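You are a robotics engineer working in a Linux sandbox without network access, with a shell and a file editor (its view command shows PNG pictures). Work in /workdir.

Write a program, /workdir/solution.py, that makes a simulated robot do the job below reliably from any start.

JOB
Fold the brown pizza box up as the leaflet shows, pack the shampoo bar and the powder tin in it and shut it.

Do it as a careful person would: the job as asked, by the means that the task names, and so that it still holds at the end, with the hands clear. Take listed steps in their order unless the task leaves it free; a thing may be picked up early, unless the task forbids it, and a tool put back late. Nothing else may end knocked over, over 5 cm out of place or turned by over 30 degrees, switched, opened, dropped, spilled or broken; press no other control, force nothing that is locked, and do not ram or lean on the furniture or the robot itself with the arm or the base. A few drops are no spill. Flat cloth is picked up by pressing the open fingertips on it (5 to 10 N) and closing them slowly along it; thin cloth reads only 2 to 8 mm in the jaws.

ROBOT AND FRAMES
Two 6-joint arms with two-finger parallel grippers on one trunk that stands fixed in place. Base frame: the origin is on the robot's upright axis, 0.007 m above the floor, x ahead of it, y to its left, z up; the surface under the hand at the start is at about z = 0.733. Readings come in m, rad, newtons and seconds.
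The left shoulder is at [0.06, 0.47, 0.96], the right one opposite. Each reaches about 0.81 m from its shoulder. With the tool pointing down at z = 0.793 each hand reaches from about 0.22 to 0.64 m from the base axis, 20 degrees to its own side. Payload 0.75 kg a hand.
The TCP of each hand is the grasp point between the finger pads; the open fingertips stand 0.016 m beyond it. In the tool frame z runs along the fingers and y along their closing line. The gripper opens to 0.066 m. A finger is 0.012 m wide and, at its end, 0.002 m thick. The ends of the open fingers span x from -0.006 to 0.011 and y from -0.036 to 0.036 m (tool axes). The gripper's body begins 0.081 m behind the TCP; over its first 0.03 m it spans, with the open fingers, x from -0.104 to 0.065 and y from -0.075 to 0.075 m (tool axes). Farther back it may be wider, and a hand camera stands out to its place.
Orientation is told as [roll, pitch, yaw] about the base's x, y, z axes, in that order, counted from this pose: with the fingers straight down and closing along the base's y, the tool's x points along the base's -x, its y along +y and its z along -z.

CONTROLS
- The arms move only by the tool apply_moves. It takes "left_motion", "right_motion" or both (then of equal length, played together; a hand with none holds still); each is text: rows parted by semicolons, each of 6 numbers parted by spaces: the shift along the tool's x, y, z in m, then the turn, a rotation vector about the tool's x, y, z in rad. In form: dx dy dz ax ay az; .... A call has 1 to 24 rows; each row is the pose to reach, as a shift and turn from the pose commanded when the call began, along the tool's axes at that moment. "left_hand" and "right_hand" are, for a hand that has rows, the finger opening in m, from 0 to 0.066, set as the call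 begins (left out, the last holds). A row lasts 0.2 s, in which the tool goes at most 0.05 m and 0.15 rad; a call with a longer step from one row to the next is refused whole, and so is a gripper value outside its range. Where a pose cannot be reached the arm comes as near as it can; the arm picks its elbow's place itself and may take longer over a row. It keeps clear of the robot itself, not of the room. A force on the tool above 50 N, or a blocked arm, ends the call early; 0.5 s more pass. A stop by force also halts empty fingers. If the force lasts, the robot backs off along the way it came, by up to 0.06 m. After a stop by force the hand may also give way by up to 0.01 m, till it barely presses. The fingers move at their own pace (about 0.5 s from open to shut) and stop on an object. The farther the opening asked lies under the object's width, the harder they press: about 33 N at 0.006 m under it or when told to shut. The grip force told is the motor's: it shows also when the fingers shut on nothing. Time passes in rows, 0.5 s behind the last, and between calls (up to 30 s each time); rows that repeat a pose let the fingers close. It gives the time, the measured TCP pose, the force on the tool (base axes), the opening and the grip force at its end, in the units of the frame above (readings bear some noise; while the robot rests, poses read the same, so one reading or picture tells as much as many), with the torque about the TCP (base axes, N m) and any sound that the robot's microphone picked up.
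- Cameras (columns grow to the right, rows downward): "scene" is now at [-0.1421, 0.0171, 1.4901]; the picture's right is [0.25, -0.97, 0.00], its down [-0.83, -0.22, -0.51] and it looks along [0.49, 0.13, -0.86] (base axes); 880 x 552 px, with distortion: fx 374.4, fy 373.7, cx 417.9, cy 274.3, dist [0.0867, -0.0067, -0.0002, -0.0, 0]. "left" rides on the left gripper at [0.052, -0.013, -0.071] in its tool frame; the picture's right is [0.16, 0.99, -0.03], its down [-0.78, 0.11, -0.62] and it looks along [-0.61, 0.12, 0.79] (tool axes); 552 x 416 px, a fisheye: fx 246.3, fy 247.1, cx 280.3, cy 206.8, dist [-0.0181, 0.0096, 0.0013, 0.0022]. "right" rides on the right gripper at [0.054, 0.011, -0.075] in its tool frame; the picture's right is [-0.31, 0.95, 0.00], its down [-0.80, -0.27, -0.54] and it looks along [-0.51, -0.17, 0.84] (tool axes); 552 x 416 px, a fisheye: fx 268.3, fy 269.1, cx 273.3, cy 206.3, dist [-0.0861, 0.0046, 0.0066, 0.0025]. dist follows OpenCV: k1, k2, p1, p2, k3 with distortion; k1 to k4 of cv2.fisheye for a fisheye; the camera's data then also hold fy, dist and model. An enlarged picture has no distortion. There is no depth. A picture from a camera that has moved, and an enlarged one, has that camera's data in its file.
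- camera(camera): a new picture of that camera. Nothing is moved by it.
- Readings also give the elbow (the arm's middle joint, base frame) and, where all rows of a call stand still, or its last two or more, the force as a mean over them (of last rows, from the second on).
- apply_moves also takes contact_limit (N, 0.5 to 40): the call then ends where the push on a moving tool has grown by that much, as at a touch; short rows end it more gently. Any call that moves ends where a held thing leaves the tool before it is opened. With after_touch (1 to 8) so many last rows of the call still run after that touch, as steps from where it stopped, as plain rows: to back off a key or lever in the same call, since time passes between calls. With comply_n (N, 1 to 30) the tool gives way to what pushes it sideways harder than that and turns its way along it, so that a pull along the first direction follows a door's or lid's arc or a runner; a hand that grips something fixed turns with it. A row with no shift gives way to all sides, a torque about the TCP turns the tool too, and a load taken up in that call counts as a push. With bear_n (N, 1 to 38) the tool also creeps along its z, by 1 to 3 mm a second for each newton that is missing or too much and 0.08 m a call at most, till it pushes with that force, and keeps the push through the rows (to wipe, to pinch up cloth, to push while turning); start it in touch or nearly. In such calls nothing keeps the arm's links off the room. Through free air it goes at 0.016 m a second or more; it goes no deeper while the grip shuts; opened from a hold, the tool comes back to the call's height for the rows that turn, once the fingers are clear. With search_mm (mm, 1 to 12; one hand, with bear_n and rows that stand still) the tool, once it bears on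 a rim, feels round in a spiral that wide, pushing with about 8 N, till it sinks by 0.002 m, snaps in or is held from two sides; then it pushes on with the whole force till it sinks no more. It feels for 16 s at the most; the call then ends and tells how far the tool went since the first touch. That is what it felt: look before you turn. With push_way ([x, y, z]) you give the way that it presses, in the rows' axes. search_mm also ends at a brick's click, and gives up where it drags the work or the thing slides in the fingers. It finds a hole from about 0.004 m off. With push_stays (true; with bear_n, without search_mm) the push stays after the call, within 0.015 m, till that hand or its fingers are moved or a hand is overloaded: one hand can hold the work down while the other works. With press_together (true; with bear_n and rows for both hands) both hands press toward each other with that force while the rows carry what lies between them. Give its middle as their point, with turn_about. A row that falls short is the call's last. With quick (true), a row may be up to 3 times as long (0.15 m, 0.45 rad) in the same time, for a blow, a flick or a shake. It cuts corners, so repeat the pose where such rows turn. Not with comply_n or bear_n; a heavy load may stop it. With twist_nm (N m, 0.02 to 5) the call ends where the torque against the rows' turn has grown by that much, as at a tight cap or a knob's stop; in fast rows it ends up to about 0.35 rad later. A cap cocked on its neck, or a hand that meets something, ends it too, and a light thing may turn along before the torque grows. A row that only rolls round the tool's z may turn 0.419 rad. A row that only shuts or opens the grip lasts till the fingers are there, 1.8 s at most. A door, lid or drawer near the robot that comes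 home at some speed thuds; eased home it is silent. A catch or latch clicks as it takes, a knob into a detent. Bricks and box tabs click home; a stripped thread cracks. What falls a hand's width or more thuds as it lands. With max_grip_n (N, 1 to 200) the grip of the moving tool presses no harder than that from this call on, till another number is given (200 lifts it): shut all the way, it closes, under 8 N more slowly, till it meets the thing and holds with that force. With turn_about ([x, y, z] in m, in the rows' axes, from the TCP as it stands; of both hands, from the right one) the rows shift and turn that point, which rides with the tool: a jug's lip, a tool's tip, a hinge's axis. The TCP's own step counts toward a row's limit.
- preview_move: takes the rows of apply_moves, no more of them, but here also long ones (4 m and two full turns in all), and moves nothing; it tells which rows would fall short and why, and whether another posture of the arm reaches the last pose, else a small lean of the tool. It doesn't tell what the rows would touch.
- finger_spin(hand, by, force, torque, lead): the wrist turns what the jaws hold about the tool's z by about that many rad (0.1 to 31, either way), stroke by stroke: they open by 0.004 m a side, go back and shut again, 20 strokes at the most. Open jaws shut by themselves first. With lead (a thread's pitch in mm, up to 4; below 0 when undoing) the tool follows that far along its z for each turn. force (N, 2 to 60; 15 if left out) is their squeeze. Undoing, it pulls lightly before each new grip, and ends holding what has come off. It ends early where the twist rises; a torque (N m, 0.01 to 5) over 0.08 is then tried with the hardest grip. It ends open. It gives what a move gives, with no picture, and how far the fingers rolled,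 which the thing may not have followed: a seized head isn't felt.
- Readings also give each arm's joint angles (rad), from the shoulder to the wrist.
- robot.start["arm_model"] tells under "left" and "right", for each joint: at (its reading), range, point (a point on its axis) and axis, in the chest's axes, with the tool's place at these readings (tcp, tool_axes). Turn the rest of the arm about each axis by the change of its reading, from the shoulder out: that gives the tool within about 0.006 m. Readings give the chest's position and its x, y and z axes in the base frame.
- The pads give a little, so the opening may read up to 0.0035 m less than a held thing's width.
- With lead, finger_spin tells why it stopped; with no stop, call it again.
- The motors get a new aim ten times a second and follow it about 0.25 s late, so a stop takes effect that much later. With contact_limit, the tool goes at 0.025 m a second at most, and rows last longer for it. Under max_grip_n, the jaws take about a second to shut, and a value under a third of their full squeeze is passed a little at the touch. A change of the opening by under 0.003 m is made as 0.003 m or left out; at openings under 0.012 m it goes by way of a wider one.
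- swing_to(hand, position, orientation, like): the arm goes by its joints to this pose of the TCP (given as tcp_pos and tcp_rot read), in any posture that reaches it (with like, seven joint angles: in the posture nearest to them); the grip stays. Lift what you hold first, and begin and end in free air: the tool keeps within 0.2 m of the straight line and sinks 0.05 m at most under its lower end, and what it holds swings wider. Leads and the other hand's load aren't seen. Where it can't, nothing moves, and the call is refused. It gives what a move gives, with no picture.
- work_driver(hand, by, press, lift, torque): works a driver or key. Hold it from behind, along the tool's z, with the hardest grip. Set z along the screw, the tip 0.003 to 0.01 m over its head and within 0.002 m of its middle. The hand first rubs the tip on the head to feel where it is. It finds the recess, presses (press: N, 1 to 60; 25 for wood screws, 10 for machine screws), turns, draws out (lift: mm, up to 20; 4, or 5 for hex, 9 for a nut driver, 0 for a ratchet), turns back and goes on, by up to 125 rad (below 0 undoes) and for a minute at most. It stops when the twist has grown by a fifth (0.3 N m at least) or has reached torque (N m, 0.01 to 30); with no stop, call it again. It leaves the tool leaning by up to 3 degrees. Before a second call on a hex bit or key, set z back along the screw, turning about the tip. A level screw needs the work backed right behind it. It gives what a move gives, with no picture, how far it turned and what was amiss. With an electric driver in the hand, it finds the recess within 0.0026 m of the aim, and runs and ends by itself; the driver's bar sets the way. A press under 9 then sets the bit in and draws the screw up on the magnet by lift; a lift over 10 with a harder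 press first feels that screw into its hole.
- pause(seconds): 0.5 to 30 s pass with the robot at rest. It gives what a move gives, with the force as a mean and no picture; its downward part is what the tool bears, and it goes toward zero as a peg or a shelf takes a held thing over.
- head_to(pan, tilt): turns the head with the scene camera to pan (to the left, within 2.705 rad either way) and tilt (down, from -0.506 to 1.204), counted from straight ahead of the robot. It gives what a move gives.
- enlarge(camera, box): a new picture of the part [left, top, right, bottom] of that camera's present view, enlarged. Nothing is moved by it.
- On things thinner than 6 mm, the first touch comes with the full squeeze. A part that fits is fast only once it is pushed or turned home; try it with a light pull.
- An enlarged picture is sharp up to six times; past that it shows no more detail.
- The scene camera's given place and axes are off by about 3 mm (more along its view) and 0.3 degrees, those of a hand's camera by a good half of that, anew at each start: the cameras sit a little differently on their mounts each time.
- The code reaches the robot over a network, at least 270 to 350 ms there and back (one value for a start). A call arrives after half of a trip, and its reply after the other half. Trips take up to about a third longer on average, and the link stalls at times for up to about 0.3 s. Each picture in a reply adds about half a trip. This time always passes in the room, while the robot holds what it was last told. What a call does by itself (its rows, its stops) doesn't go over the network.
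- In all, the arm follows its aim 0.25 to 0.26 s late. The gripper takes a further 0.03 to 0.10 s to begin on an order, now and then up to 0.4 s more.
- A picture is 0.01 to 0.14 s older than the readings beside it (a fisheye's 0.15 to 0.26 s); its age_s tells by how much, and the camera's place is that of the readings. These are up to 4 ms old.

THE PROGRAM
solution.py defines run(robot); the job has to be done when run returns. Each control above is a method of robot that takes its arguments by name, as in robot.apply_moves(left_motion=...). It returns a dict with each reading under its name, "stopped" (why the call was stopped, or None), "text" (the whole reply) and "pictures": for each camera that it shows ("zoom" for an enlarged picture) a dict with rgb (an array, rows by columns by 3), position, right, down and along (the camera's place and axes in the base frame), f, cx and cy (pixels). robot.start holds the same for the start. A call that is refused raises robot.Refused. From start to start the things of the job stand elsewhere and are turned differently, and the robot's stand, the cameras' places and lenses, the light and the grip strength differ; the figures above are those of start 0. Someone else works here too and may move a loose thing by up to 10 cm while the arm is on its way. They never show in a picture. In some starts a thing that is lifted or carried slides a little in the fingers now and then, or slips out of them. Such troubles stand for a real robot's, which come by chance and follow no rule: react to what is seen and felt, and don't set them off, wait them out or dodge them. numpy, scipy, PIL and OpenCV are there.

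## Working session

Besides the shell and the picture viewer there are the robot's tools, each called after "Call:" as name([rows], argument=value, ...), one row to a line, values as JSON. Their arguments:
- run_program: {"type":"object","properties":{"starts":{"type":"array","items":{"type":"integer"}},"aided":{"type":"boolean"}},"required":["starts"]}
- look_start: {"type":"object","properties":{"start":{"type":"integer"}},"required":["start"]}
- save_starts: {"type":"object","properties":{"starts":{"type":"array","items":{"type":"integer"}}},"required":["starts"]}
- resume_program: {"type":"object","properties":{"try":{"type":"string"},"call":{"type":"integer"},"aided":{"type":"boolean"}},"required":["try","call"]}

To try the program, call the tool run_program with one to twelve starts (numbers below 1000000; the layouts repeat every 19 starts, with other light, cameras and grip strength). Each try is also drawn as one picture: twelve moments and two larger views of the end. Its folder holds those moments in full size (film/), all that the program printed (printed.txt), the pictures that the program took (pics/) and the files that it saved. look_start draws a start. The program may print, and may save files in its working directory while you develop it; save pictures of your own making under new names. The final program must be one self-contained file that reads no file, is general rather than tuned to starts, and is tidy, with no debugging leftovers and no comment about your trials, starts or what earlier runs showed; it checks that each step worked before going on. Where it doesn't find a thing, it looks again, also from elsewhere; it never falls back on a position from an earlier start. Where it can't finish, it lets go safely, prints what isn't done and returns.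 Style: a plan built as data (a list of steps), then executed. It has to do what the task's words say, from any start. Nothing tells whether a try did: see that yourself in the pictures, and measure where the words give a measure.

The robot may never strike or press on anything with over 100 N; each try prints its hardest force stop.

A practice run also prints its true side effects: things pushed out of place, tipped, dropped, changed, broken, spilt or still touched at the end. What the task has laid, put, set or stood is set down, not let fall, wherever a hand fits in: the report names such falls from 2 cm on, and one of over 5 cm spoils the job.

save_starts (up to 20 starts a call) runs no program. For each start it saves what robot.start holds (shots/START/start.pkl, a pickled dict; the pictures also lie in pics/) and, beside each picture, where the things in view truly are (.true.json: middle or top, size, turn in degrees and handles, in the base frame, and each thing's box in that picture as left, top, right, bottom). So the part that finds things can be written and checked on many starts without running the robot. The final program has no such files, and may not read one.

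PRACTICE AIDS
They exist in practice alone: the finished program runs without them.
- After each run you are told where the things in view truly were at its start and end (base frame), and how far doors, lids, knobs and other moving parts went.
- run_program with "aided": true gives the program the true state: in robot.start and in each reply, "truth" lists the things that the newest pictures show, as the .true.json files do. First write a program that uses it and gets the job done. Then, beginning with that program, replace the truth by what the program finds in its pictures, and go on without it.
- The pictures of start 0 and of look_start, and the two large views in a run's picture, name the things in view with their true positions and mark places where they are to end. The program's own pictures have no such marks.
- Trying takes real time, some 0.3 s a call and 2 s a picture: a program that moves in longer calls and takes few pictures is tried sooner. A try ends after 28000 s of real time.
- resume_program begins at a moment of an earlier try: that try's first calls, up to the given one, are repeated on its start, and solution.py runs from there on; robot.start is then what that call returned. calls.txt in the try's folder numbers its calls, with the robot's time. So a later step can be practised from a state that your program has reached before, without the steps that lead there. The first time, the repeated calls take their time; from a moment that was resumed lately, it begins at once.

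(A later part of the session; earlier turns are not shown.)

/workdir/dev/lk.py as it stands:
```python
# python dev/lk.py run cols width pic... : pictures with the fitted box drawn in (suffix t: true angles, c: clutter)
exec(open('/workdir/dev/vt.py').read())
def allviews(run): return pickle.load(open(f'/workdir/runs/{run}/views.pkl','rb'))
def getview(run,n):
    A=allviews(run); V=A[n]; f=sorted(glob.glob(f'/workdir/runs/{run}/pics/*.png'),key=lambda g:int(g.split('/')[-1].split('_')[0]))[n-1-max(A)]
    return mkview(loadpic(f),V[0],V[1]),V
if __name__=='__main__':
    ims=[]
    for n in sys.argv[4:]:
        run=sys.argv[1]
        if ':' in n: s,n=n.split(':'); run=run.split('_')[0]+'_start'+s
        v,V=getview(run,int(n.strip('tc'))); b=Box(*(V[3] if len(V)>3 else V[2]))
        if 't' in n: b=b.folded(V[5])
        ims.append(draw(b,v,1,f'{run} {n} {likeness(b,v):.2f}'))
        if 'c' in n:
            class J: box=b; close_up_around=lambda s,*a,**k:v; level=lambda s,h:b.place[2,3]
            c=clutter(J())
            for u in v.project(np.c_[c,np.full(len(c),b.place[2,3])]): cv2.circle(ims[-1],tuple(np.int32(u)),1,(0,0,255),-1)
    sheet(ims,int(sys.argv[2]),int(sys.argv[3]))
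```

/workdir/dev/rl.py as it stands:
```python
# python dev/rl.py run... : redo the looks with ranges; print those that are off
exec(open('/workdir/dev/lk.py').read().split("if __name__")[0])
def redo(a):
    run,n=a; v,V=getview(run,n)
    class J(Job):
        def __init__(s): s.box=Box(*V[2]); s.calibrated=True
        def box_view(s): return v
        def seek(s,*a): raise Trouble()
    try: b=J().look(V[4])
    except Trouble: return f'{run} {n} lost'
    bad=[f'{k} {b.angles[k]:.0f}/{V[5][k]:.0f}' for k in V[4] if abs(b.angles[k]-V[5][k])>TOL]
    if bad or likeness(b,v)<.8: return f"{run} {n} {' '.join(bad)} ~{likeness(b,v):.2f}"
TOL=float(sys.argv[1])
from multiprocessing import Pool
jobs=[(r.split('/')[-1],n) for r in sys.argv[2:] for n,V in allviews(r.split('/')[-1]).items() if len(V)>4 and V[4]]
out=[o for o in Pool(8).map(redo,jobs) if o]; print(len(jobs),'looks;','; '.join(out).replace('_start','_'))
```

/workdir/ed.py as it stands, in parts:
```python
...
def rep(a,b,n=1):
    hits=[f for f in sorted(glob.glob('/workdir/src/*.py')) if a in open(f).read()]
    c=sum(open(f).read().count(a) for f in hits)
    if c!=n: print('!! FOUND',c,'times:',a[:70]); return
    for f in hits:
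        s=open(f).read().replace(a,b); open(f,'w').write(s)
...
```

```bash
cd /workdir && cat src/10_geometry.py src/30_box.py src/50_job.py
```

```text
"""Folds the pizza box, packs the shampoo bar and the powder tin in it and shuts it.

Lengths are in mm, forces in N and angles in degrees; only the arms' joint angles are in rad.
A pose is a 4 x 4 matrix. The job is the list PLAN at the end, which run() works through.
"""
import copy
import itertools
import re
from collections import namedtuple

import cv2
import numpy as np
from scipy.ndimage import map_coordinates
from scipy.optimize import least_squares
from scipy.signal import fftconvolve
from scipy.spatial import cKDTree
from scipy.spatial.transform import Rotation


class Trouble(Exception):
    """The step in hand cannot go on as planned."""


# ------------------------------------------------------------------------------------ geometry

X, Y, Z = np.eye(3)


def sin(angle):
    return np.sin(np.radians(angle))


def cos(angle):
    return np.cos(np.radians(angle))


def unit(vector):
    return vector / np.maximum(np.linalg.norm(vector, axis=-1, keepdims=True), 1e-9)


def heading(vector):
    return np.degrees(np.arctan2(vector[1], vector[0]))


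def turn(vector):
    """The rotation matrix of a rotation vector."""
    return cv2.Rodrigues(np.radians(np.asarray(vector, float)))[0]


def turn_of(axes):
    """The rotation vector of a rotation matrix or a pose."""
    return Rotation.from_matrix(axes[:3, :3]).as_rotvec(degrees=True)


def pose(point=(0, 0, 0), axes=np.eye(3)):
    result = np.eye(4)
    result[:3, :3], result[:3, 3] = axes, point
    return result


def inverse(place):
    return pose(-place[:3, :3].T @ place[:3, 3], place[:3, :3].T)


def carry(place, points):
    """Points given in a pose's own axes, in the axes that the pose is given in."""
    return np.asarray(points, float) @ place[:3, :3].T + place[:3, 3]


def swung(point, vector):
    """The motion that turns things about a point."""
    return pose(point, turn(vector)) @ pose(-np.asarray(point, float))


def shifted(place, by):
    return pose(by) @ place


def with_axes(place, other):
    return pose(place[:3, 3], other[:3, :3])


def nudge(numbers):
    """The pose of three shifts and a rotation vector."""
    return pose(numbers[:3], turn(numbers[3:6]))


def difference(start, end):
    """The shift and rotation vector from one pose to another, in the axes of the first."""
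    change = inverse(start) @ end
    return np.r_[change[:3, 3], turn_of(change)]


def subdivided(paths, stride, swivel, least=1):
    """Paths of equal length, cut into steps that are short enough in all of them."""
    result = [[] for _ in paths]
    for index in range(len(paths[0]) - 1):
        changes = np.array([difference(path[index], path[index + 1]) for path in paths])
        sizes = np.linalg.norm(changes.reshape(-1, 2, 3), axis=2) / (stride, swivel)
        count = max(least, int(np.ceil(sizes.max())))
        for rows, path, change in zip(result, paths, changes):
            rows += [path[index] @ nudge(change * k / count) for k in range(1, count + 1)]
    return result


def upright(toward_x, toward_y, spin):
    """Axes of a hand whose body leans toward +x and +y; at spin 0 it closes along y."""
    return turn(-toward_y * X) @ turn(toward_x * Y) @ turn(spin * Z) @ np.diag([-1., 1, -1])


def leaning(azimuth, lean, spin=0):
    """Axes of a hand whose body leans toward an azimuth; at spin 0 its camera is underneath."""
    return turn(azimuth * Z) @ upright(lean, 0, spin + 180)


def pointing(along, closing):
    """Axes of a hand from the way of its fingers and their closing line."""
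    along = unit(np.asarray(along, float))
    closing = unit(closing - along * np.dot(closing, along))
    return np.stack([np.cross(closing, along), closing, along], axis=1)


# ------------------------------------------------------------------------------------- the box
# The box's own axes start on the table under the middle of its base: x goes to the far side and
# y to the front wall. Outlines are those of the flat blank and begin with the panel's crease.

Panel = namedtuple('Panel', 'parent crease outline')
CARD = 3.0
HALF_WIDTH, HALF_LENGTH, WALL = 81.5, 76.6, 48.0
EAR_CREASE, ROLL_CREASE, FRONT_EDGE, LID_CREASE, FLAP_CREASE = 73.3, 131.4, 177.5, -124.6, -267.7
SIDES, ENDS = {'far': 1, 'near': -1}, {'front': 1, 'back': -1}


def blank_panels():
    def strip(parent, crease, start, end, half, end_half):
        return Panel(parent, crease,
                     np.array([(-half, start), (half, start), (end_half, end), (-end_half, end)]))

    panels = {
        'base': strip(None, None, -HALF_LENGTH, HALF_LENGTH, HALF_WIDTH, HALF_WIDTH),
        'front wall': strip('base', 'front wall', HALF_LENGTH, HALF_LENGTH + WALL, 82.3, 82.3),
        'wall top': strip('front wall', 'roll', HALF_LENGTH + WALL, ROLL_CREASE, 78.5, 78.5),
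        'inner wall': strip('wall top', 'roll', ROLL_CREASE, FRONT_EDGE, 78.5, 76),
        'back wall': strip('base', 'back wall', -HALF_LENGTH, LID_CREASE, HALF_WIDTH, HALF_WIDTH),
        'lid': strip('back wall', 'lid', LID_CREASE, FLAP_CREASE, 77, 77),
        'flap': strip('lid', 'flap', FLAP_CREASE, -306.8, 72.5, 61)}
    for side, sign in SIDES.items():
        for name, parent, outline in (
                ('side', 'base', [(81.5, -73.3), (81.5, 73.3), (129.6, 73.3), (129.6, -73.3)]),
                ('front ear', f'{side} side',
                 [(84.4, 73.3), (127.7, 73.3), (127.7, 112.5), (117.8, 132.9), (84.4, 132.9)]),
                ('back ear', f'{side} side',
                 [(84.4, -73.3), (127.7, -73.3), (127.7, -108), (118, -128.7), (84.4, -128.7)]),
                ('wing', 'lid', [(77, -260.5), (77, -130.5), (88, -133), (97, -140), (105.5, -151),
                                 (117.3, -174), (117.3, -245)])):
            name = f'{side} {name}'
            panels[name] = Panel(parent, name, np.array(outline) * (sign, 1))
    return panels


def outward_normals(outline):
    normals = unit(np.roll(outline, -1, axis=0) - outline) @ [[0, -1], [1, 0]]
    return normals * np.sign(normals[0] @ (outline[0] - outline.mean(axis=0)))


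def half_planes(outline):
    normals = outward_normals(outline)
    return np.resize(np.c_[normals, np.sum(normals * outline, axis=1)], (7, 3)).T


def within_panels(flat):
    """For each panel, which of its row of points (x, y of the flat blank) lie on it."""
    return (flat @ BOUNDS[:, :2] < BOUNDS[:, 2:]).all(axis=2)


def edge_samples(spacing=7):
    """Points along all outlines: each one's panel, place and outward normal."""
    rows = []
    for index, (_, _, outline) in enumerate(PANELS.values()):
        for start, end, normal in zip(outline, np.roll(outline, -1, 0), outward_normals(outline)):
            count = max(1, int(np.linalg.norm(end - start) / spacing))
            rows += [(index, *(start + (end - start) * (k + 0.5) / count), 0, *normal, 0)
                     for k in range(count)]
    rows = np.array(rows)
    return rows[:, 0].astype(int), rows[:, 1:4], rows[:, 4:]


PANELS = blank_panels()
CREASES = {name: (np.r_[outline[0], 0], np.cross(Z, np.r_[outward_normals(outline)[0], 0]))
           for name, (_, _, outline) in PANELS.items()}
BOUNDS = np.array([half_planes(panel.outline) for panel in PANELS.values()])
EDGE_PANEL, EDGE_POINT, EDGE_NORMAL = edge_samples()
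EDGE_IS_CUT = ~within_panels((EDGE_POINT + EDGE_NORMAL)[None, :, :2]).any(axis=0)


class Box:
    """Where the box stands and how far each of its creases is folded."""

    def __init__(self, place, angles=None):
        self.place = place
        self.angles = angles or {panel.crease: 0.0 for panel in PANELS.values()}

    def at(self, point, axes=np.eye(3)):
        return self.place @ pose(point, axes)

    def way(self, vector):
        return self.place[:3, :3] @ vector

    def folded(self, angles):
        return Box(self.place, {**self.angles, **angles})

    def moved(self, place):
        return Box(place, self.angles)

    def frames(self):
        """For each panel, the pose that takes its flat outline to the middle of its card."""
        frames = {}
        for name, panel in PANELS.items():
            point, axis = CREASES[name]
            parent = frames[panel.parent] if panel.parent else self.at(CARD / 2 * Z)
            frames[name] = parent @ swung(point, axis * self.angles[panel.crease])
        return frames

    def stack(self):
        return np.array(list(self.frames().values()))

    def edge_points(self, chosen, flat):
        frames = self.stack()[EDGE_PANEL[chosen]]
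        return np.einsum('nij,...nj->...ni', frames[:, :3, :3], flat) + frames[:, :3, 3]

    def first_hit(self, eye, points):
        """What share of the way to each point the line of sight goes before it meets card."""
        frames = self.stack()
        local = (np.r_[[eye], points] - frames[:, None, :3, 3]) @ frames[:, :3, :3]
        start, way = local[:, :1], local[:, 1:] - local[:, :1]
        share = (np.sign(start[..., 2]) * CARD / 2 - start[..., 2]) / (way[..., 2] + 1e-9)
        met = within_panels((start + share[..., None] * way)[..., :2]) & (share > 0)
        return np.where(met, share, np.inf).min(axis=0)


# ---------------------------------------------------------------------- looking and calibrating

BENCH = np.array([420, -50, 742.])
HEAD_POSES = ((0, 0.95), (-0.4, 0.85), (0.4, 0.85))
GOOD_LIKENESS, FINE_LIKENESS = 0.6, 0.87
OVER_WALLS = 80
KEPT_BEND = 0.62
ARM_PLAY = np.repeat([0.5, 0.12], 3)

Sighting = namedtuple('Sighting', 'arm joints hand scale')


class Job:
    """The robot and what is known of the work."""

    def __init__(self, robot):
        self.link = Link(robot)
        self.arms = self.left, self.right = self.link.left, self.link.right
        self.head_poses = itertools.cycle(HEAD_POSES)
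        self.scene_fix, self.calibrated = np.eye(4), False
        self.box = self.overview = self.clutter = self.goal = None
        self.bends, self.goods = {}, {}

    def level(self, height):
        return self.box.place[2, 3] + height

    def lifted(self, place, height=OVER_WALLS):
        return shifted(place, max(0, self.level(height) - place[2, 3]) * Z)

    def expect(self, angles):
        self.box = self.box.folded(angles)

    def overbend(self, crease, usual):
        """How far to bend a crease so that it rests upright, going by how it sprang back before."""
        if crease in self.bends and self.box.angles[crease] > 70:
            usual = self.bends[crease] + (90 - self.box.angles[crease]) / KEPT_BEND
        self.bends[crease] = min(usual, 174)
        return self.bends[crease]

    def view(self, picture, fix):
        axes = np.stack([picture[key] for key in ('right', 'down', 'along')], axis=1)
        place = pose(np.array(picture['position']) * 1000, Rotation.from_matrix(axes).as_matrix())
        screens = [PLATE, *self.left.screens(), *self.right.screens()]
        return View(picture['rgb'], fix @ place, picture, screens)

    def picture(self, camera):
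        return self.link.call('camera', camera=camera)['pictures'][camera]

    def hand_view(self, arm):
        hand = shifted(arm.tip, arm.drop * Z) @ arm.mount
        return self.view(self.picture(arm.name), hand @ inverse(arm.reading))

    def survey(self):
        self.overview = self.view(self.picture('scene'), self.scene_fix)
        return self.overview

    def turn_head(self):
        pan, tilt = next(self.head_poses)
        self.link.call('head_to', pan=pan, tilt=tilt)
        self.survey()

    def close_up(self, points, margin=14):
        """An enlarged picture of the scene that takes in the given points."""
        pixels, size = self.overview.project(points), self.overview.size
        low, high = pixels.min(axis=0) - margin, pixels.max(axis=0) + margin
        half = np.clip(max((high - low) / size), 1 / 6, 1) * size / 2
        middle = np.clip((low + high) / 2, half, size - half)
        frame = [int(edge) for edge in (*(middle - half), *(middle + half))]
        reply = self.link.call('enlarge', camera='scene', box=frame)
        return self.view(reply['pictures']['zoom'], self.scene_fix)

    def close_up_around(self, middle, reach):
        return self.close_up(middle + np.r_[reach, 0] * [(-1, -1, 0), (-1, 1, 0), (1, 0, 0)], 4)

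    def box_view(self):
        return self.close_up(self.box.edge_points(slice(None), EDGE_POINT))

    def seek(self, turns):
        """Finds the box roughly, wherever on the bench it is."""
        middle = np.r_[BENCH[:2], self.box.place[2, 3]]
        plan = self.survey().from_above(middle, (400, 800), 4)
        box = searched(self.box, plan, turns)
        self.box = fitted(searched(box, plan, (-2, 0, 2)), self.overview, reaches=(5, 3, 2))

    def look(self, ranges=None):
        """Measures where the box stands, and the given creases within their ranges of angles."""
        ranges, freedoms = ranges or {}, SLIDING if self.calibrated else LEVEL
        wall, lid = self.box.angles['back wall'], self.box.angles['lid']
        if wall > 0:
            ranges = {'back wall': (wall - 20, min(wall + 15, 90)), 'lid': (lid - 4, lid + 4), **ranges}
        for _ in range(3):
            view = self.box_view()
            box = fitted(self.box, view, freedoms)
            for _ in range(2):
                for crease, limits in ranges.items():
                    box = scanned(box, view, crease, *limits)
                box = fitted(box, view, freedoms, list(ranges), (6, 3))
                if likeness(box, view) > FINE_LIKENESS:
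                    break
            if likeness(box, view) > GOOD_LIKENESS:
                self.box = box
                return box
            self.seek(range(-48, 49, 4))
        raise Trouble('the box is not to be made out')


def find_blank(job):
    job.turn_head()
    for arm in job.arms:
        arm.settle()
        arm.park()
    job.box = Box(pose(BENCH))
    job.seek(range(-180, 180, 4))
    job.look()


def certainty(blank, view, hand):
    """A matrix that scales an error of the hand's pose by how surely its camera would show it."""
    edges = visible_edges(blank, view)
    points = carry(inverse(hand), blank.edge_points(edges.chosen, edges.flat))
    slopes = edges.weights * np.array([
        np.sum((view.project(carry(hand @ nudge(step), points)) - edges.pixels) * edges.normals, 1)
        for step in np.eye(6)])
    doubt = np.linalg.inv(slopes @ slopes.T + 1e-4 * np.eye(6)) + np.diag(ARM_PLAY ** 2)
    return np.linalg.cholesky(np.linalg.inv(doubt)).T


def viewpoints(job, arm, count=8):
    """Poses from which the hand's camera sees the blank well, in very different postures."""
    camera = job.view(job.link.robot.start['pictures'][arm.name], inverse(arm.first_reading))
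    choices = []
    for x, y, height, forward, outward, spin in np.random.default_rng(0).uniform(
            (320, -330, 70, -25, -5, -160), (410, 150, 190, 10, 45, 160), (1000, 6)):
        place = pose((x, y, job.box.place[2, 3] + height),
                     upright(forward, -arm.sense * outward, spin))
        joints = arm.joints_for(place)
        if arm.leeway(place) > 0.25 and joints[4] * np.cos(joints[3]) > 0.3 and len(choices) < 300:
            view = camera.moved(place @ camera.place, [PLATE, (place, hand_blocks(WIDE_OPEN))])
            choices.append((np.linalg.det(certainty(job.box, view, place)), joints))
    if len(choices) < 4 * count:
        raise Trouble(f'the {arm.name} hand has no good view of the blank')
    choices.sort(key=lambda choice: -choice[0])
    postures = np.array([joints for _, joints in choices[:len(choices) // 4]])
    chosen = [postures[0]]
    while len(chosen) < count:
        apart = np.linalg.norm((postures[:, None] - chosen) * (2, 2, 2, 2, 2, 1), axis=2)
        chosen.append(postures[apart.min(axis=1).argmax()])
    return [arm.pose_at(joints) for joints in sorted(chosen, key=lambda joints: joints[5])]


def solve_offsets(job, sightings, blank):
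    """Fits the arms' joint offsets, their cameras' mounts and the blank's pose to the sightings.

    Returns the blank's pose and by how many standard errors each sighting disagrees.
    """
    spread = np.r_[np.tile(np.repeat([0.02, 0.05, 1.5, 0.2], 3), 2), 15, 15, 10, 1]

    def adopt(numbers):
        numbers = numbers * spread
        for arm, own in zip(job.arms, numbers[:24].reshape(2, 12)):
            arm.offsets, arm.mount = own[:6], nudge(own[6:])
        return blank @ pose(numbers[24:27], turn(numbers[27] * Z))

    def misses(numbers):
        place = adopt(numbers)
        return np.concatenate([
            scale @ difference(place @ hand, arm.pose_at(joints + arm.offsets) @ arm.mount)
            for arm, joints, hand, scale in sightings] + [numbers])

    result = least_squares(misses, np.zeros(28), loss='soft_l1', f_scale=2, max_nfev=20)
    return adopt(result.x), np.sqrt(np.mean(result.fun[:-28].reshape(-1, 6) ** 2, axis=1))


def calibrate(job):
    """Uses the flat blank as a target to bring both arms and the scene camera into agreement."""
    before = blank = job.look()
    sightings, misses = [], [np.inf]
    for arm in (job.right, job.left):
        for place in viewpoints(job, arm):
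            arm.travel(place, grip=WIDE_OPEN)
            arm.settle()
            view, hand = job.hand_view(arm), arm.tip @ arm.mount
            guesses = blank, searched(blank, view, (-4, 0, 4), FLOATING)
            seen = max((fitted(guess, view, FLOATING, (), (24, 16, 10, 6, 3, 2))
                        for guess in guesses), key=lambda box: support(box, view))
            if support(seen, view) > 20 and likeness(seen, view) > GOOD_LIKENESS:
                sightings.append(Sighting(arm, arm.joints_for(arm.reading),
                                          inverse(seen.place) @ hand, certainty(seen, view, hand)))
                found, misses = solve_offsets(job, sightings, before.place)
                blank = blank.moved(found)
        arm.park()
    view = job.box_view()
    drift = np.abs(difference(before.place, fitted(before, view).place)).max()
    fewest = min(sum(sighting.arm is arm for sighting in sightings) for arm in job.arms)
    job.calibrated = drift < 1 and fewest >= 5 and np.median(misses) < 3
    if job.calibrated:
        apparent = fitted(before, view, FLOATING, (), (8, 4, 3, 2))
        job.scene_fix = blank.place @ inverse(apparent.place) @ job.scene_fix
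        job.box = blank
        job.survey()
```

```bash
cd /workdir && cat src/40_vision.py; cat mk.py lg.sh sm.sh ed.py; cat dev/tail.py
```

```text
# ------------------------------------------------------------------------------ seeing the box

PLATE = (np.eye(4), np.array([[(-400, -700, 700)], [(179, 700, 834)]], float))
EDGE_BLEED = 0.55
SLIDING, LEVEL, FLOATING = (0, 1, 5), (0, 1, 2, 5), (0, 1, 2, 3, 4, 5)

Edges = namedtuple('Edges', 'chosen flat pixels normals weights cuts')


def sample(image, pixels):
    return map_coordinates(image, [pixels[..., 1], pixels[..., 0]], order=1, mode='nearest')


def blurred(image, sigma):
    return cv2.GaussianBlur(image, (0, 0), sigma)


class View:
    """A picture with its camera's pose and lens, and the robot's blocks that stand in its way."""

    def __init__(self, rgb, place, lens, screens=()):
        self.rgb, self.place, self.lens, self.screens = np.float32(rgb), place, lens, screens
        self.eye, self.size = place[:3, 3], np.array(rgb.shape[1::-1])
        flute = np.ones((1 + 2 * int(lens['f'] / 650),) * 2)
        red, _, blue = cv2.split(blurred(cv2.morphologyEx(self.rgb, cv2.MORPH_OPEN, flute), 0.7))
        cast = np.percentile((red / (blue + 1))[red >= 0.5 * np.percentile(red, 90)], 25)
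        self.brown = (red - cast * blue) / (blurred(cv2.dilate(red, np.ones((13, 13))), 4) + 25)
        lit = np.float32(red > 0.45 * np.percentile(red, 90))
        self.card = np.clip(4 * self.brown / np.percentile(self.brown, 92) - 2, -lit, 1)

    def moved(self, place, screens):
        """The same camera at another place, to tell what it would have in sight."""
        other = copy.copy(self)
        other.place, other.eye, other.screens = place, place[:3, 3], screens
        return other

    def project(self, points):
        x, y, z = np.moveaxis(carry(inverse(self.place), points), -1, 0)
        radius, k = np.hypot(x, y) + 1e-9, self.lens.get('dist', (0, 0))
        if self.lens.get('model') == 'fisheye':
            slant = np.arctan2(radius, z)
        else:
            slant, k = radius / np.maximum(z, 1), k[:2]
        scale = slant * np.polyval([*k[::-1], 1], slant ** 2) / radius
        return np.stack([self.lens['cx'] + self.lens['f'] * scale * x,
                         self.lens['cy'] + self.lens.get('fy', self.lens['f']) * scale * y], -1)

    def onto_level(self, points, height):
        """Where the lines of sight through some points meet a level plane."""
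        rays = points - self.eye
        return self.eye + rays * (height - self.eye[2]) / rays[..., 2:]

    def shows(self, points):
        """Which points lie within the picture and not behind the robot."""
        pixels = self.project(points)
        seen = ((pixels > 5) & (pixels < self.size - 6)).all(axis=1)
        if self.lens.get('model') == 'fisheye':
            seen &= np.linalg.norm(pixels - self.size / 2, axis=1) < 0.48 * self.size[0]
        for place, corners in self.screens:
            eye = carry(inverse(place), self.eye)
            shares = (corners - eye)[:, None] / (carry(inverse(place), points) - eye + 1e-9)[:, None]
            enter, leave = shares.min(axis=0).max(axis=2), shares.max(axis=0).min(axis=2)
            seen &= ~((0 < enter) & (enter < np.minimum(leave, 1))).any(axis=1)
        return seen

    def from_above(self, centre, reach, grain):
        """The same sight as a map of a level plane, with x down its rows and y along them."""
        counts = np.int32(np.array(reach) / grain)
        grid = np.mgrid[-counts[0]:counts[0] + 1, -counts[1]:counts[1] + 1, :1][..., 0]
        pixels = np.float32(self.project(centre + grain * np.moveaxis(grid, 0, -1)))
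        drop = self.eye - centre
        smooth = blurred(self.rgb, 0.35 * grain * self.lens['f'] / np.linalg.norm(drop))
        rgb = cv2.remap(smooth, pixels, None, cv2.INTER_LINEAR, borderMode=cv2.BORDER_REPLICATE)
        row, column = counts + drop[:2] / grain
        lens = {'f': drop[2] / grain, 'cx': column, 'cy': row}
        return View(rgb, pose(self.eye, np.stack([Y, X, -Z], axis=1)), lens, self.screens)


def visible_edges(box, view):
    """The outline points at which a brown face ends against a dark cut or the background.

    Where a cut shows against other card, `cuts` tells how many pixels wide it is.
    """
    frames = box.stack()
    eyes = np.einsum('pji,pj->pi', frames[:, :3, :3], view.eye - frames[:, :3, 3])
    sight = unit(eyes[EDGE_PANEL] - EDGE_POINT)
    flat = EDGE_POINT + np.sign(sight) * Z * CARD / 2
    points = box.edge_points(slice(None), np.array([
        flat, flat + 1.5 * EDGE_NORMAL, flat + np.cross(Z, EDGE_NORMAL), flat * (1, 1, -1)]))
    in_front, behind = box.first_hit(view.eye, np.vstack(points[:2])).reshape(2, -1)
    cut_shows = EDGE_IS_CUT & (np.sum(sight * EDGE_NORMAL, axis=1) > 0.25)
    stands_out = np.where(np.isinf(behind), np.abs(sight[:, 2]) > 0.08, cut_shows)
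    chosen = np.flatnonzero(stands_out & (in_front > 0.998))
    chosen = chosen[view.shows(points[0, chosen])]
    pixels, beyond, along, across = view.project(points[:, chosen])
    normals = unit(along - pixels) @ [[0, 1], [-1, 0]]
    outward = np.where(cut_shows[chosen, None], across, beyond) - pixels
    widths = np.sum(outward * normals, axis=1)
    slant = np.sum(sight * np.cross(Z, EDGE_NORMAL), axis=1)[chosen]
    return Edges(chosen, flat[chosen], pixels, normals * np.sign(widths[:, None]),
                 np.sqrt(1 - slant ** 2), np.abs(widths) * np.isfinite(behind[chosen]))


def brown_drop(view, edges, offsets, span=1.2):
    """How much the brown falls off outward, at some offsets (pixels) from each edge point."""
    normals = edges.normals[:, None]
    pixels = (edges.pixels[:, None] + np.asarray(offsets)[:, None] * normals
              + np.multiply.outer((-3, -1, 1, 3), normals @ [[0, 1], [-1, 0]]))
    inside, outside = sample(view.brown, np.array([pixels - span * normals, pixels + span * normals]))
    return np.mean(inside - outside, axis=0)


def agreement(box, view):
    """How well the picture bears out each visible edge point (0 to 1), and those points.

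    A face in shade hardly stands out from its cut, but the card beyond the cut does.
    """
    edges = visible_edges(box, view)
    beyond = edges._replace(pixels=edges.pixels + edges.cuts[:, None] * edges.normals,
                            normals=-edges.normals * (edges.cuts[:, None] > 0))
    drops = np.hstack([brown_drop(view, side, (-1, 0, 1), span=2) for side in (edges, beyond)])
    return np.clip(drops.max(axis=1) / np.where(edges.cuts > 0, 0.065, 0.1), 0, 1), edges


def support(box, view, par=0.4):
    agree, edges = agreement(box, view)
    return (agree - np.where(edges.cuts > 0, 0.45, par)) @ edges.weights


def cover(box, view):
    """By what area the card outweighs the background within the box's silhouette."""
    inside = np.zeros(view.card.shape, np.uint8)
    for frame, (_, _, outline) in zip(box.stack(), PANELS.values()):
        corners = np.vstack([np.insert(outline, 2, z, axis=1) for z in (-CARD / 2, CARD / 2)])
        cv2.fillPoly(inside, [cv2.convexHull(np.int32(view.project(carry(frame, corners)) + 0.5))], 1)
    grain = np.linalg.norm(box.place[:3, 3] - view.eye) / view.lens['f']
    return view.card[inside > 0].sum() * grain ** 2


def likeness(box, view):
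    agree, edges = agreement(box, view)
    return agree @ edges.weights / (edges.weights.sum() + 3)


def pulled(box, view, edges, targets, freedoms, creases, slack):
    """The box, changed so that its edges pass through the target pixels."""
    def changed(numbers):
        motion = np.zeros(6)
        motion[list(freedoms)] = numbers[:len(freedoms)]
        angles = {name: box.angles[name] + by for name, by in zip(creases, numbers[len(freedoms):])}
        return box.moved(box.place @ nudge(motion)).folded(angles)

    def misses(numbers):
        pixels = view.project(changed(numbers).edge_points(edges.chosen, edges.flat))
        return np.r_[np.sum((pixels - targets) * edges.normals, axis=1) * edges.weights,
                     0.03 * numbers]

    start = np.zeros(len(freedoms) + len(creases))
    return changed(least_squares(misses, start, loss='cauchy', f_scale=slack, max_nfev=15).x)


def fitted(box, view, freedoms=SLIDING, creases=(), reaches=(20, 12, 6, 3)):
    """Draws the box onto the nearby edges of a picture, in rounds of shrinking reach (pixels)."""
    for reach in reaches:
        edges = visible_edges(box, view)
        offsets = np.linspace(-reach, reach, 49)
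        drop = brown_drop(view, edges, offsets) * (1 - 0.3 * (offsets / max(reach, 12)) ** 2)
        best = offsets[drop.argmax(axis=1)]
        found = (drop.max(axis=1) > 0.035) & (np.abs(best) < reach)
        edges = Edges(*(part[found] for part in edges))
        targets = edges.pixels + (best[found, None] + EDGE_BLEED) * edges.normals
        box = pulled(box, view, edges, targets, freedoms, creases, reach / 5)
    return box


def searched(box, view, turns, freedoms=SLIDING):
    """Looks for the box all over a picture, turned by each of some angles."""
    slope = -np.dstack(np.gradient(blurred(view.brown, 2))[::-1])
    slope /= np.linalg.norm(slope, axis=2, keepdims=True) + 0.015
    margin = view.size // 2
    slope = np.pad(slope, [(margin[1],) * 2, (margin[0],) * 2, (0, 0)])
    trials = []
    for angle in turns:
        turned = box.moved(box.at((0, 0, 0), turn(angle * Z)))
        edges = visible_edges(turned, view)
        stencil = np.zeros((*view.brown.shape, 2), np.float32)
        stencil[tuple(np.int32(edges.pixels.round()).T[::-1])] = edges.normals
        _, score, _, spot = cv2.minMaxLoc(cv2.matchTemplate(slope, stencil, cv2.TM_CCORR))
        trials.append((score, turned, edges, spot - margin))
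    _, turned, edges, shift = max(trials, key=lambda trial: trial[0])
    return pulled(turned, view, edges, edges.pixels + shift, freedoms, (), 1000)


def scanned(box, view, crease, low, high):
    """The box with one crease at the angle, within limits, that suits the picture best."""
    def merit(trial):
        surprise = min(abs(trial.angles[crease] - box.angles[crease]), 40)
        return support(trial, view, 0.7) + cover(trial, view) / 25 - surprise / 20

    angles = np.arange(low, high + 1, 1 if crease in ('back wall', 'lid', 'roll') else 2)
    return max(box, *(box.folded({crease: angle}) for angle in angles), key=merit)


# python mk.py [until=..] [try=045_start4 first=..] [extra=file]
import sys,glob,pickle
A=dict(a.split('=',1) for a in sys.argv[1:]); s=''.join(open(f).read() for f in sorted(glob.glob('/workdir/src/*.py'))); st=first=None
if 'final' not in A:
    if 'try' in A:
        S=pickle.load(open(f"/workdir/runs/{A['try']}/state.pkl",'rb')); first=[k for k in S if k.startswith(A['first'])][0]; st=S[first]; print('resume at call',pickle.loads(st)[5]); first=A.get('as',first)
    s+=open('/workdir/dev/tail.py').read()+(open(A['extra']).read() if 'extra' in A else '')+f"\nUNTIL={A.get('until')!r}\nFIRST={first!r}\nSTATE={st!r}\n"
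open('/workdir/solution.py','w').write(s); compile(s,'s','exec')
# lg.sh run from-pattern [n] : log lines without free-air moves
sed -n "/^S.*$2/,\$p" runs/$1/log.txt | grep -v "/hop:4\|/park:\|/travel:" | head -${3:-40} | sed 's/ like /~/; s/ cpu[0-9.]*$//; s/^\(m[0-9]*\) [a-z_]*:/\1 :/' | sed "s, r\[[^]]*\],,g" | cut -c1-${4:-135}
# sm.sh NNN : last state line of each start of a run
for d in runs/$1_*; do echo "$(basename $d) $(grep '^S' $d/log.txt | tail -1 | cut -c1-170)"; done
import glob
def rep(a,b,n=1):
    hits=[f for f in sorted(glob.glob('/workdir/src/*.py')) if a in open(f).read()]
    c=sum(open(f).read().count(a) for f in hits)
    if c!=n: print('!! FOUND',c,'times:',a[:70]); return
    for f in hits:
        s=open(f).read().replace(a,b); open(f,'w').write(s)
def fn(name,text):
    import re
    for f in sorted(glob.glob('/workdir/src/*.py')):
        s=open(f).read(); m=re.search(r'^( *)(def|class) '+name+r'\b.*\n((\1 +.*)?\n)*',s,re.M)
        if m:
            body=m[0].rstrip('\n'); end=m.start()+len(body)
            open(f,'w').write(s[:m.start()]+text.strip('\n')+s[end:] if text else s[:m.start()]+s[m.end():]); return
    print('!! no',name)


# ---- development tail
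import pickle,time,sys,traceback
np.set_printoptions(precision=1,suppress=True,linewidth=200)
_f=open('log.txt','w')
def log(*a): print(*a,file=_f,flush=True)
TR={}; VIEWS={}; NP=[0]; NC=[0]; STATES={}; JOB=[None]; FRESH=set()
NAMES={'far side':'left side','near side':'right side','far front ear':'left front ear','near front ear':'right front ear','far back ear':'left back ear','near back ear':'right back ear','front wall':'front wall','roll':'inner wall','back wall':'back wall','lid':'lid','far wing':'left lid wing','near wing':'right lid wing','flap':'lid flap'}
SHORT=dict(zip(NAMES,'fs ns ffe nfe fbe nbe fw roll bw lid fwi nwi flap'.split()))
def note(r):
    if r.get('truth'): FRESH.clear()
    for t in r.get('truth') or []:
        n=t['name'].replace('brown pizza ','').replace('box ',''); TR[n]=t; FRESH.add(n)
def tang(k):
    g=lambda n:TR.get(n,{}).get('now',0) or 0
    return (g('wall top')+g('inner wall'))/2 if k=='roll' else g(NAMES[k])
def tbox():
    if 'box' not in TR: return ''
    return f"{np.array(TR['box']['centre'])*1000} {TR['box'].get('yaw')}"
def angs(): return ' '.join(f"{SHORT[k]}={tang(k):.0f}" for k in NAMES if abs(tang(k))>=1)
LAST={}
_call=Link.call
def call(s,c,**k):
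    r=_call(s,c,**k); NP[0]+=len(r.get('pictures') or {}); NC[0]+=1; note(r)
    if c=='apply_moves' and JOB[0] and JOB[0].box is not None:
        job=JOB[0]; f=sys._getframe(1); st=[]
        while f and f.f_code.co_name!='perform':
            if f.f_code.co_name not in('send','play','move'): st.append(f'{f.f_code.co_name}:{f.f_lineno-f.f_code.co_firstlineno}')
            f=f.f_back
        out=f" m{NC[0]} {'/'.join(st[::-1][:2])}"
        for a in job.arms:
            if a.name+'_motion' in k:
                out+=f" {a.name[0]} {carry(inverse(job.box.place),a.tip[:3,3])} e{job.box.place[:3,:3].T@(a.tip[:3,3]-a.aim[:3,3])} r{job.box.place[:3,:3].T@turn_of(a.tip[:3,:3]@a.aim[:3,:3].T)} w{a.opening:.1f} F{np.round(a.told('contact_force')).astype(int)}"
        ch={n:tang(n) for n in NAMES if abs(tang(n)-LAST.get(n,0))>1.5}; LAST.update(ch)
        out+=' '+' '.join(f'{SHORT[n]}={v:.0f}' for n,v in ch.items())
        if 'box' in TR:
            c=np.r_[np.array(TR['box']['centre'])*1000,TR['box'].get('yaw') or 0]
            if abs(c-LAST.get('box',0)).max()>1.5: LAST['box']=c; out+=f' box{c}'
        if r.get('heard'): out+=f" HEARD {r['heard']}"
        if r.get('stopped'): out+=' STOP '+r['stopped'][:90]
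        for x in re.findall(r'hand out of reach.*?: (.*)',r['text']): out+=' SHORT '+x
        log(' '.join(out.split()).replace('[ ','[').replace('. ',' ').replace('.]',']'))
    return r
Link.call=call
_view=Job.view
def view(s,p,fix):
    v=_view(s,p,fix); VIEWS[NP[0]]=(fix,v.screens,s.box and (s.box.place,s.box.angles)); return v
Job.view=view
_look=Job.look
def look(s,ranges=None,*a,**k):
    t=time.process_time(); b=_look(s,ranges,*a,**k); VIEWS[NP[0]]+=((b.place,b.angles),ranges,{n:tang(n) for n in NAMES},dict(TR.get('box',{})))
    e=np.r_[carry(b.place,(0,2,0))[:2]-np.array(TR['box']['centre'][:2])*1000,(heading(b.place[:,0])-(TR['box'].get('yaw') or 0))%360-180] if 'box' in TR else b.place[:3,3]
    log(f'L{NC[0]} pic{NP[0]} err{e}',' '.join(f'{SHORT[n]} {b.angles[n]:.0f}/{tang(n):.0f}' for n in ranges or {}),f'like {LIKE[0]:.2f} cpu{time.process_time()-t:.1f}'); return b
Job.look=look
LIKE=[0]; _like=likeness
def likeness(b,v): LIKE[0]=_like(b,v); return LIKE[0]
def freeze(job):
    d={k:v for k,v in job.__dict__.items() if k not in('link','arms','left','right','head_poses','overview','box')}
    d=pickle.dumps(({k:({n:tuple(g) for n,g in v.items()} if k in('goods','packed') else v) for k,v in d.items()},job.box and (job.box.place,job.box.angles),[{k:v for k,v in a.__dict__.items() if k!='link'} for a in job.arms],
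       {k:v for k,v in job.link.reply.items() if k not in('pictures','truth','text')},job.link.clicks,NC[0],TR)); return d
def thaw(robot,blob):
    d,box,arms,reply,clicks,NC[0],tr=pickle.loads(blob); TR.update(tr)
    for k,v in reply.items(): robot.start.setdefault(k,v)
    job=Job(robot); job.__dict__.update({k:({n:Thing(*g) for n,g in v.items()} if k in('goods','packed') else v) for k,v in d.items()}); job.box=Box(*box); job.link.clicks=clicks
    for a,s in zip(job.arms,arms): a.__dict__.update(s)
    job.survey(); return job
def run(robot):
    note(robot.start); job=JOB[0]=thaw(robot,STATE) if STATE else Job(robot)
    names=[s.name for s in PLAN]; first=names.index(FIRST) if FIRST else 0
    try:
        for step in PLAN[first:]:
            STATES[step.name]=freeze(job); pickle.dump(STATES,open('state.pkl','wb'))
            log(f"S{NC[0]} t{job.link.reply['time_s']:.0f} {step.name} | {tbox()} {angs()}")
            if UNTIL and step.name.startswith(UNTIL): break
            if not perform(job,step): print('FAILED',step.name); let_go(job); break
        if 'extra' in globals(): extra(job)
    except Exception: print(traceback.format_exc()[-900:])
    log(f"S{NC[0]} t{job.link.reply['time_s']:.0f} end | {tbox()} {angs()} cpu {time.process_time():.0f}")
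    pickle.dump(VIEWS,open('views.pkl','wb'))
```

```bash
cd /workdir && python - <<'E'
from ed import *
rep("""    stands_out = np.where(np.isinf(behind), np.abs(sight[:, 2]) > 0.08, cut_shows)
    chosen = np.flatnonzero(stands_out & (in_front > 0.998))
""","""    chosen = np.flatnonzero((cut_shows | np.isinf(behind)) & (in_front > 0.998)
                            & (np.abs(sight[:, 2]) > 0.08))
""")
E
python mk.py >/dev/null; time python dev/rl.py 4 runs/058_start[0389] runs/05[0-3]_start2 runs/054_start[03] 2>&1 | tail -20; sh sm.sh 059; sh sm.sh 058
```

```text
158 looks; 058_0 55 far front ear 89/80 ~0.91; 050_2 28 far front ear 85/80 ~0.97; 050_2 43  ~0.77; 050_2 45  ~0.78; 051_2 4 front wall 84/79 roll 1/6 ~0.93; 052_2 14 back wall 35/18 ~0.90; 052_2 39 back wall 43/49 lid 35/28 ~0.91; 053_2 4  ~0.77
059_start1 S367 t760 end | [ 299. -317.  747.] 154.0 fs=66 ns=86 ffe=81 nfe=-7 fbe=83 nbe=10 cpu 45
059_start3 S367 t751 end | [ 183. -188.  735.] 169.0 fs=62 cpu 42
059_start8 S364 t770 end | [ 389. -152.  743.] -157.0 fs=77 ns=79 nfe=-3 fbe=-1 nbe=-3 cpu 41
058_start0 S400 t887 end | [370. -34. 735.] -174.0 fs=90 ns=90 ffe=90 nfe=90 fbe=85 nbe=85 fw=89 roll=90 bw=35 nwi=84 flap=-3 cpu 47
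058_start1 S242 t483 end | [ 311. -550. 1058.] 113.0 fs=76 ns=118 nfe=-1 nbe=-1 bw=-8 lid=-6 cpu 40
058_start3 S200 t404 end | [ 360. -317.  735.] -171.0 fs=80 cpu 30
058_start8 S338 t715 end | [ 381. -171.  743.] -157.0 fs=78 ns=80 ffe=80 nfe=47 fbe=80 cpu 40
058_start9 S261 t535 end | [ 368. -524.  791.] 130.0 fs=75 ns=79 nfe=-2 nbe=-2 nwi=1 cpu 43
real	0m52.340s
user	1m40.428s
sys	0m1.456s
```

```bash
cd /workdir && sed -n '/^def pry/,/^def raise_side/p;/^def fold_ear/,/^# -----/p' runs/058_start0/solution.py; sh lg.sh 059_start3 "raise the far" 32 150
```

```text
def pry(job, panel, lean):
    """Bends a lying side a little further up; tells whether the jaws have shut on its faces.

    One fingertip pins the card just inside the crease while the other bites the free edge and
    rocks upward. The crease keeps some of the bend.
    """
    arm, box, angle = job.right, job.box, job.box.angles[panel]
    force, bite, narrowest = ((30, 13, 43) if angle < 4 else (18, 12, 38) if angle < 16 else
                              (12, 10, 30) if angle < 28 else (10, 16, 0))
    span = 5 + WALL * cos(min(angle, 70))
    wide = span + 9
    arm.move(*(astride(box, panel, -7, height, lean, wide)
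               for height in (12 + WALL * sin(angle), 12)), grip=wide, stride=15, rows=2)
    arm.move(astride(box, panel, -7, CARD, lean, wide), stride=3)
    arm.move(push=-force * Z, rows=3)
    arm.move(astride(box, panel, -6, CARD, lean, span if narrowest else span / 2),
             grip=narrowest, squeeze=bite, rows=3 if narrowest else 6)
    if arm.opening > 12:
        span, leans = arm.opening, np.linspace(lean, -44, 24)
        arm.move(*(astride(box, panel, -5, CARD, lean, span) for lean in leans))
        lean = leans[-1] + 9
    if 0.6 < arm.opening < 12:
        return True
    arm.move(astride(box, panel, -5, CARD + 1.5, lean, wide), grip=wide, push=NO_PUSH, rows=4)
    arm.move(astride(box, panel, -6, 15, 0, wide), astride(box, panel, -6, 55, 0, wide), rows=3)
    return False


def raise_side(job, side):
def fold_ear(job, side, end):
    """Grips an ear from above and turns it so far in that it springs back to a right angle.

    Where the wrist cannot roll far enough, the jaws start askew and close as the ear comes round.
    """
    arm, panel, across, along = job.right, f'{side} {end} ear', SIDES[side], ENDS[end]

    def grasp(angle, height=28):
        outward = np.array([-across * sin(angle), along * cos(angle), 0])
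        spin = heading(outward) + (0 if (side, end) == ('near', 'back') else 180)
        return job.box.at((across * HALF_WIDTH, along * EAR_CREASE, height) + 42 * outward,
                          upright(0, 0, spin))

    start = job.box.angles[panel]
    square = next(angle for angle in start + np.arange(0, 180, 3)
                  if min(arm.leeway(grasp(angle + by)) for by in range(0, 70, 5)) > 0.03)
    arm.travel(with_axes(job.box.at((0, -30, OVER_WALLS)), arm.aim))
    hold_blank(job, -across)
    arm.travel(with_axes(arm.aim, grasp(square)))
    arm.hop(with_axes(grasp(start, 64), arm.aim), job.level(64), WIDE_OPEN if square > start else 44)
    job.look()
    top = job.overbend(panel, 155)
    arm.move(*(with_axes(grasp(start, height), arm.aim) for height in (64, 34)), stride=15)
    for angle in np.arange(start + 12, square, 12):
        arm.move(with_axes(grasp(angle, 34), arm.aim), grip=10 + (square - angle) / 2, rows=2)
    arm.move(grasp(square))
    arm.grip_card(squeeze=12, rows=6)
    arm.move(*map(grasp, np.linspace(square, top, 24)), swivel=7.5)
    arm.move(*map(grasp, np.linspace(top, 92, 11)), swivel=7.5)
    arm.move(grip=30, rows=3)
    arm.move(grasp(100, 64))
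    job.expect({panel: 85})


# ------------------------------------------------------------------------ front and back walls
S69 t151 raise the far side | [ 338. -251.  735.] 169.0 
L70 pic27 err[0.  1.5 0.2] ~0.95
m72 :3/hop:5 r [104.5 0.5 59.9] e[-1 0.5 -0.1] w66.0 F[-6 -4 2]
L73 pic28 err[0.  1.5 0.2] fs -0/0~0.94
m74 :6/pry:11 r [105.8 -0.1 11.6] e[0.3 -0.1 0.7] w62.0 F[-6 -2 2]
m75 :6/pry:13 r [106.5 0.5 3.4] e[1.1 0.5 1.5] w62.0 F[-4 -2 3]
m76 :6/pry:14 r [106.5 -0.1 1.5] e[1 -0.1 -0.4] w62.0 F[4 3 18]
m77 :6/pry:15 r [103 -0.2 2.1] e[1 -0.2 0 ] w53.6 F[6 1 7]
m78 :6/pry:20 r [102.9 -0.5 1.9] e[-0.4 -0.3 -0.2] w53.6 F[2 1 22]
m79 :6/pry:21 r [94.8 -0.4 14.9] e[-3.9 -0.2 -3.1] w40.8 F[0 -2 20] box[340 -252 735 168]
m80 :6/pry:24 r [95.9 -1.2 13.2] e[0.9 -1 1.5] w42.6 F[-3 0 0]
m81 :6/pry:27 r [106.1 -0.3 20.3] e[1.5 -0.1 2.2] w61.6 F[-1 0 -3] box[334 -250 735 169]
m82 :6/pry:28 r [108.4 -1.8 57.4] e[0.9 -1.6 2.4] w61.6 F[-1 0 -4]
L83 pic29 err[ 0.   1.5 -0.3] fs -0/0~0.94
m84 :6/pry:11 r [106.3 1.2 11.6] e[0.8 1.2 1 ] w61.6 F[-5 -2 2]
m85 :6/pry:13 r [106.7 0.6 3.4] e[1.2 0.6 1.7] w61.6 F[-5 -2 2]
m86 :6/pry:14 r [105.9 -0.1 1.2] e[0.4 -0.1 -0.4] w61.6 F[4 3 14]
m87 :6/pry:15 r [102.8 -0.3 1.8] e[0.8 -0.3 -0 ] w53.8 F[6 0 6]
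m88 :6/pry:20 r [102.9 -0.4 1.6] e[-0.3 -0.1 -0.2] w53.8 F[1 1 22]
m89 :6/pry:21 r [94.3 -0.5 15 ] e[-4.3 -0.2 -3 ] w41.6 F[-2 -2 24]
m90 :6/pry:24 r [95 -0.1 13.6] e[-0.2 0.2 1.8] w43.4 F[-2 -1 -2]
m91 :6/pry:27 r [105.2 0.1 20.9] e[0.8 0.4 2.8] w62.4 F[-1 0 -4] box[330 -250 735 168]
m92 :6/pry:28 r [109.8 -1.5 56 ] e[2.5 -1.2 1 ] w62.4 F[0 0 -4]
L93 pic30 err[-0.5  2.1  0.5] fs -0/0~0.94
m94 :6/pry:11 r [107.9 -0.1 11.9] e[2.4 -0.1 0.7] w62.4 F[1 1 3]
m95 :6/pry:13 r [107.1 -1.2 2.4] e[1.6 -1.2 0.2] w62.4 F[0 -1 2]
m96 :6/pry:14 r [107.7 -0.6 1.9] e[2.3 -0.6 -0.3] w62.4 F[4 1 20]
m97 :6/pry:15 r [103.6 -0.9 2.2] e[1.6 -0.9 -0.1] w52.4 F[7 2 6]
m98 :6/pry:20 r [103 -1 1.9] e[-0.3 -0.1 -0.4] w52.0 F[1 1 22]
m99 :6/pry:21 r [94.5 -0.9 14.9] e[-4.3 -0.1 -2.7] w41.2 F[-1 -2 23]
m100 :6/pry:24 r [96.4 -1.4 13.2] e[0.6 -0.5 1.5] w42.8 F[-2 0 -2]
m101 :6/pry:27 r [106.6 -0.2 20.3] e[1.4 0.6 2.2] w62.0 F[-1 1 -4] box[325 -248 735 168]
```

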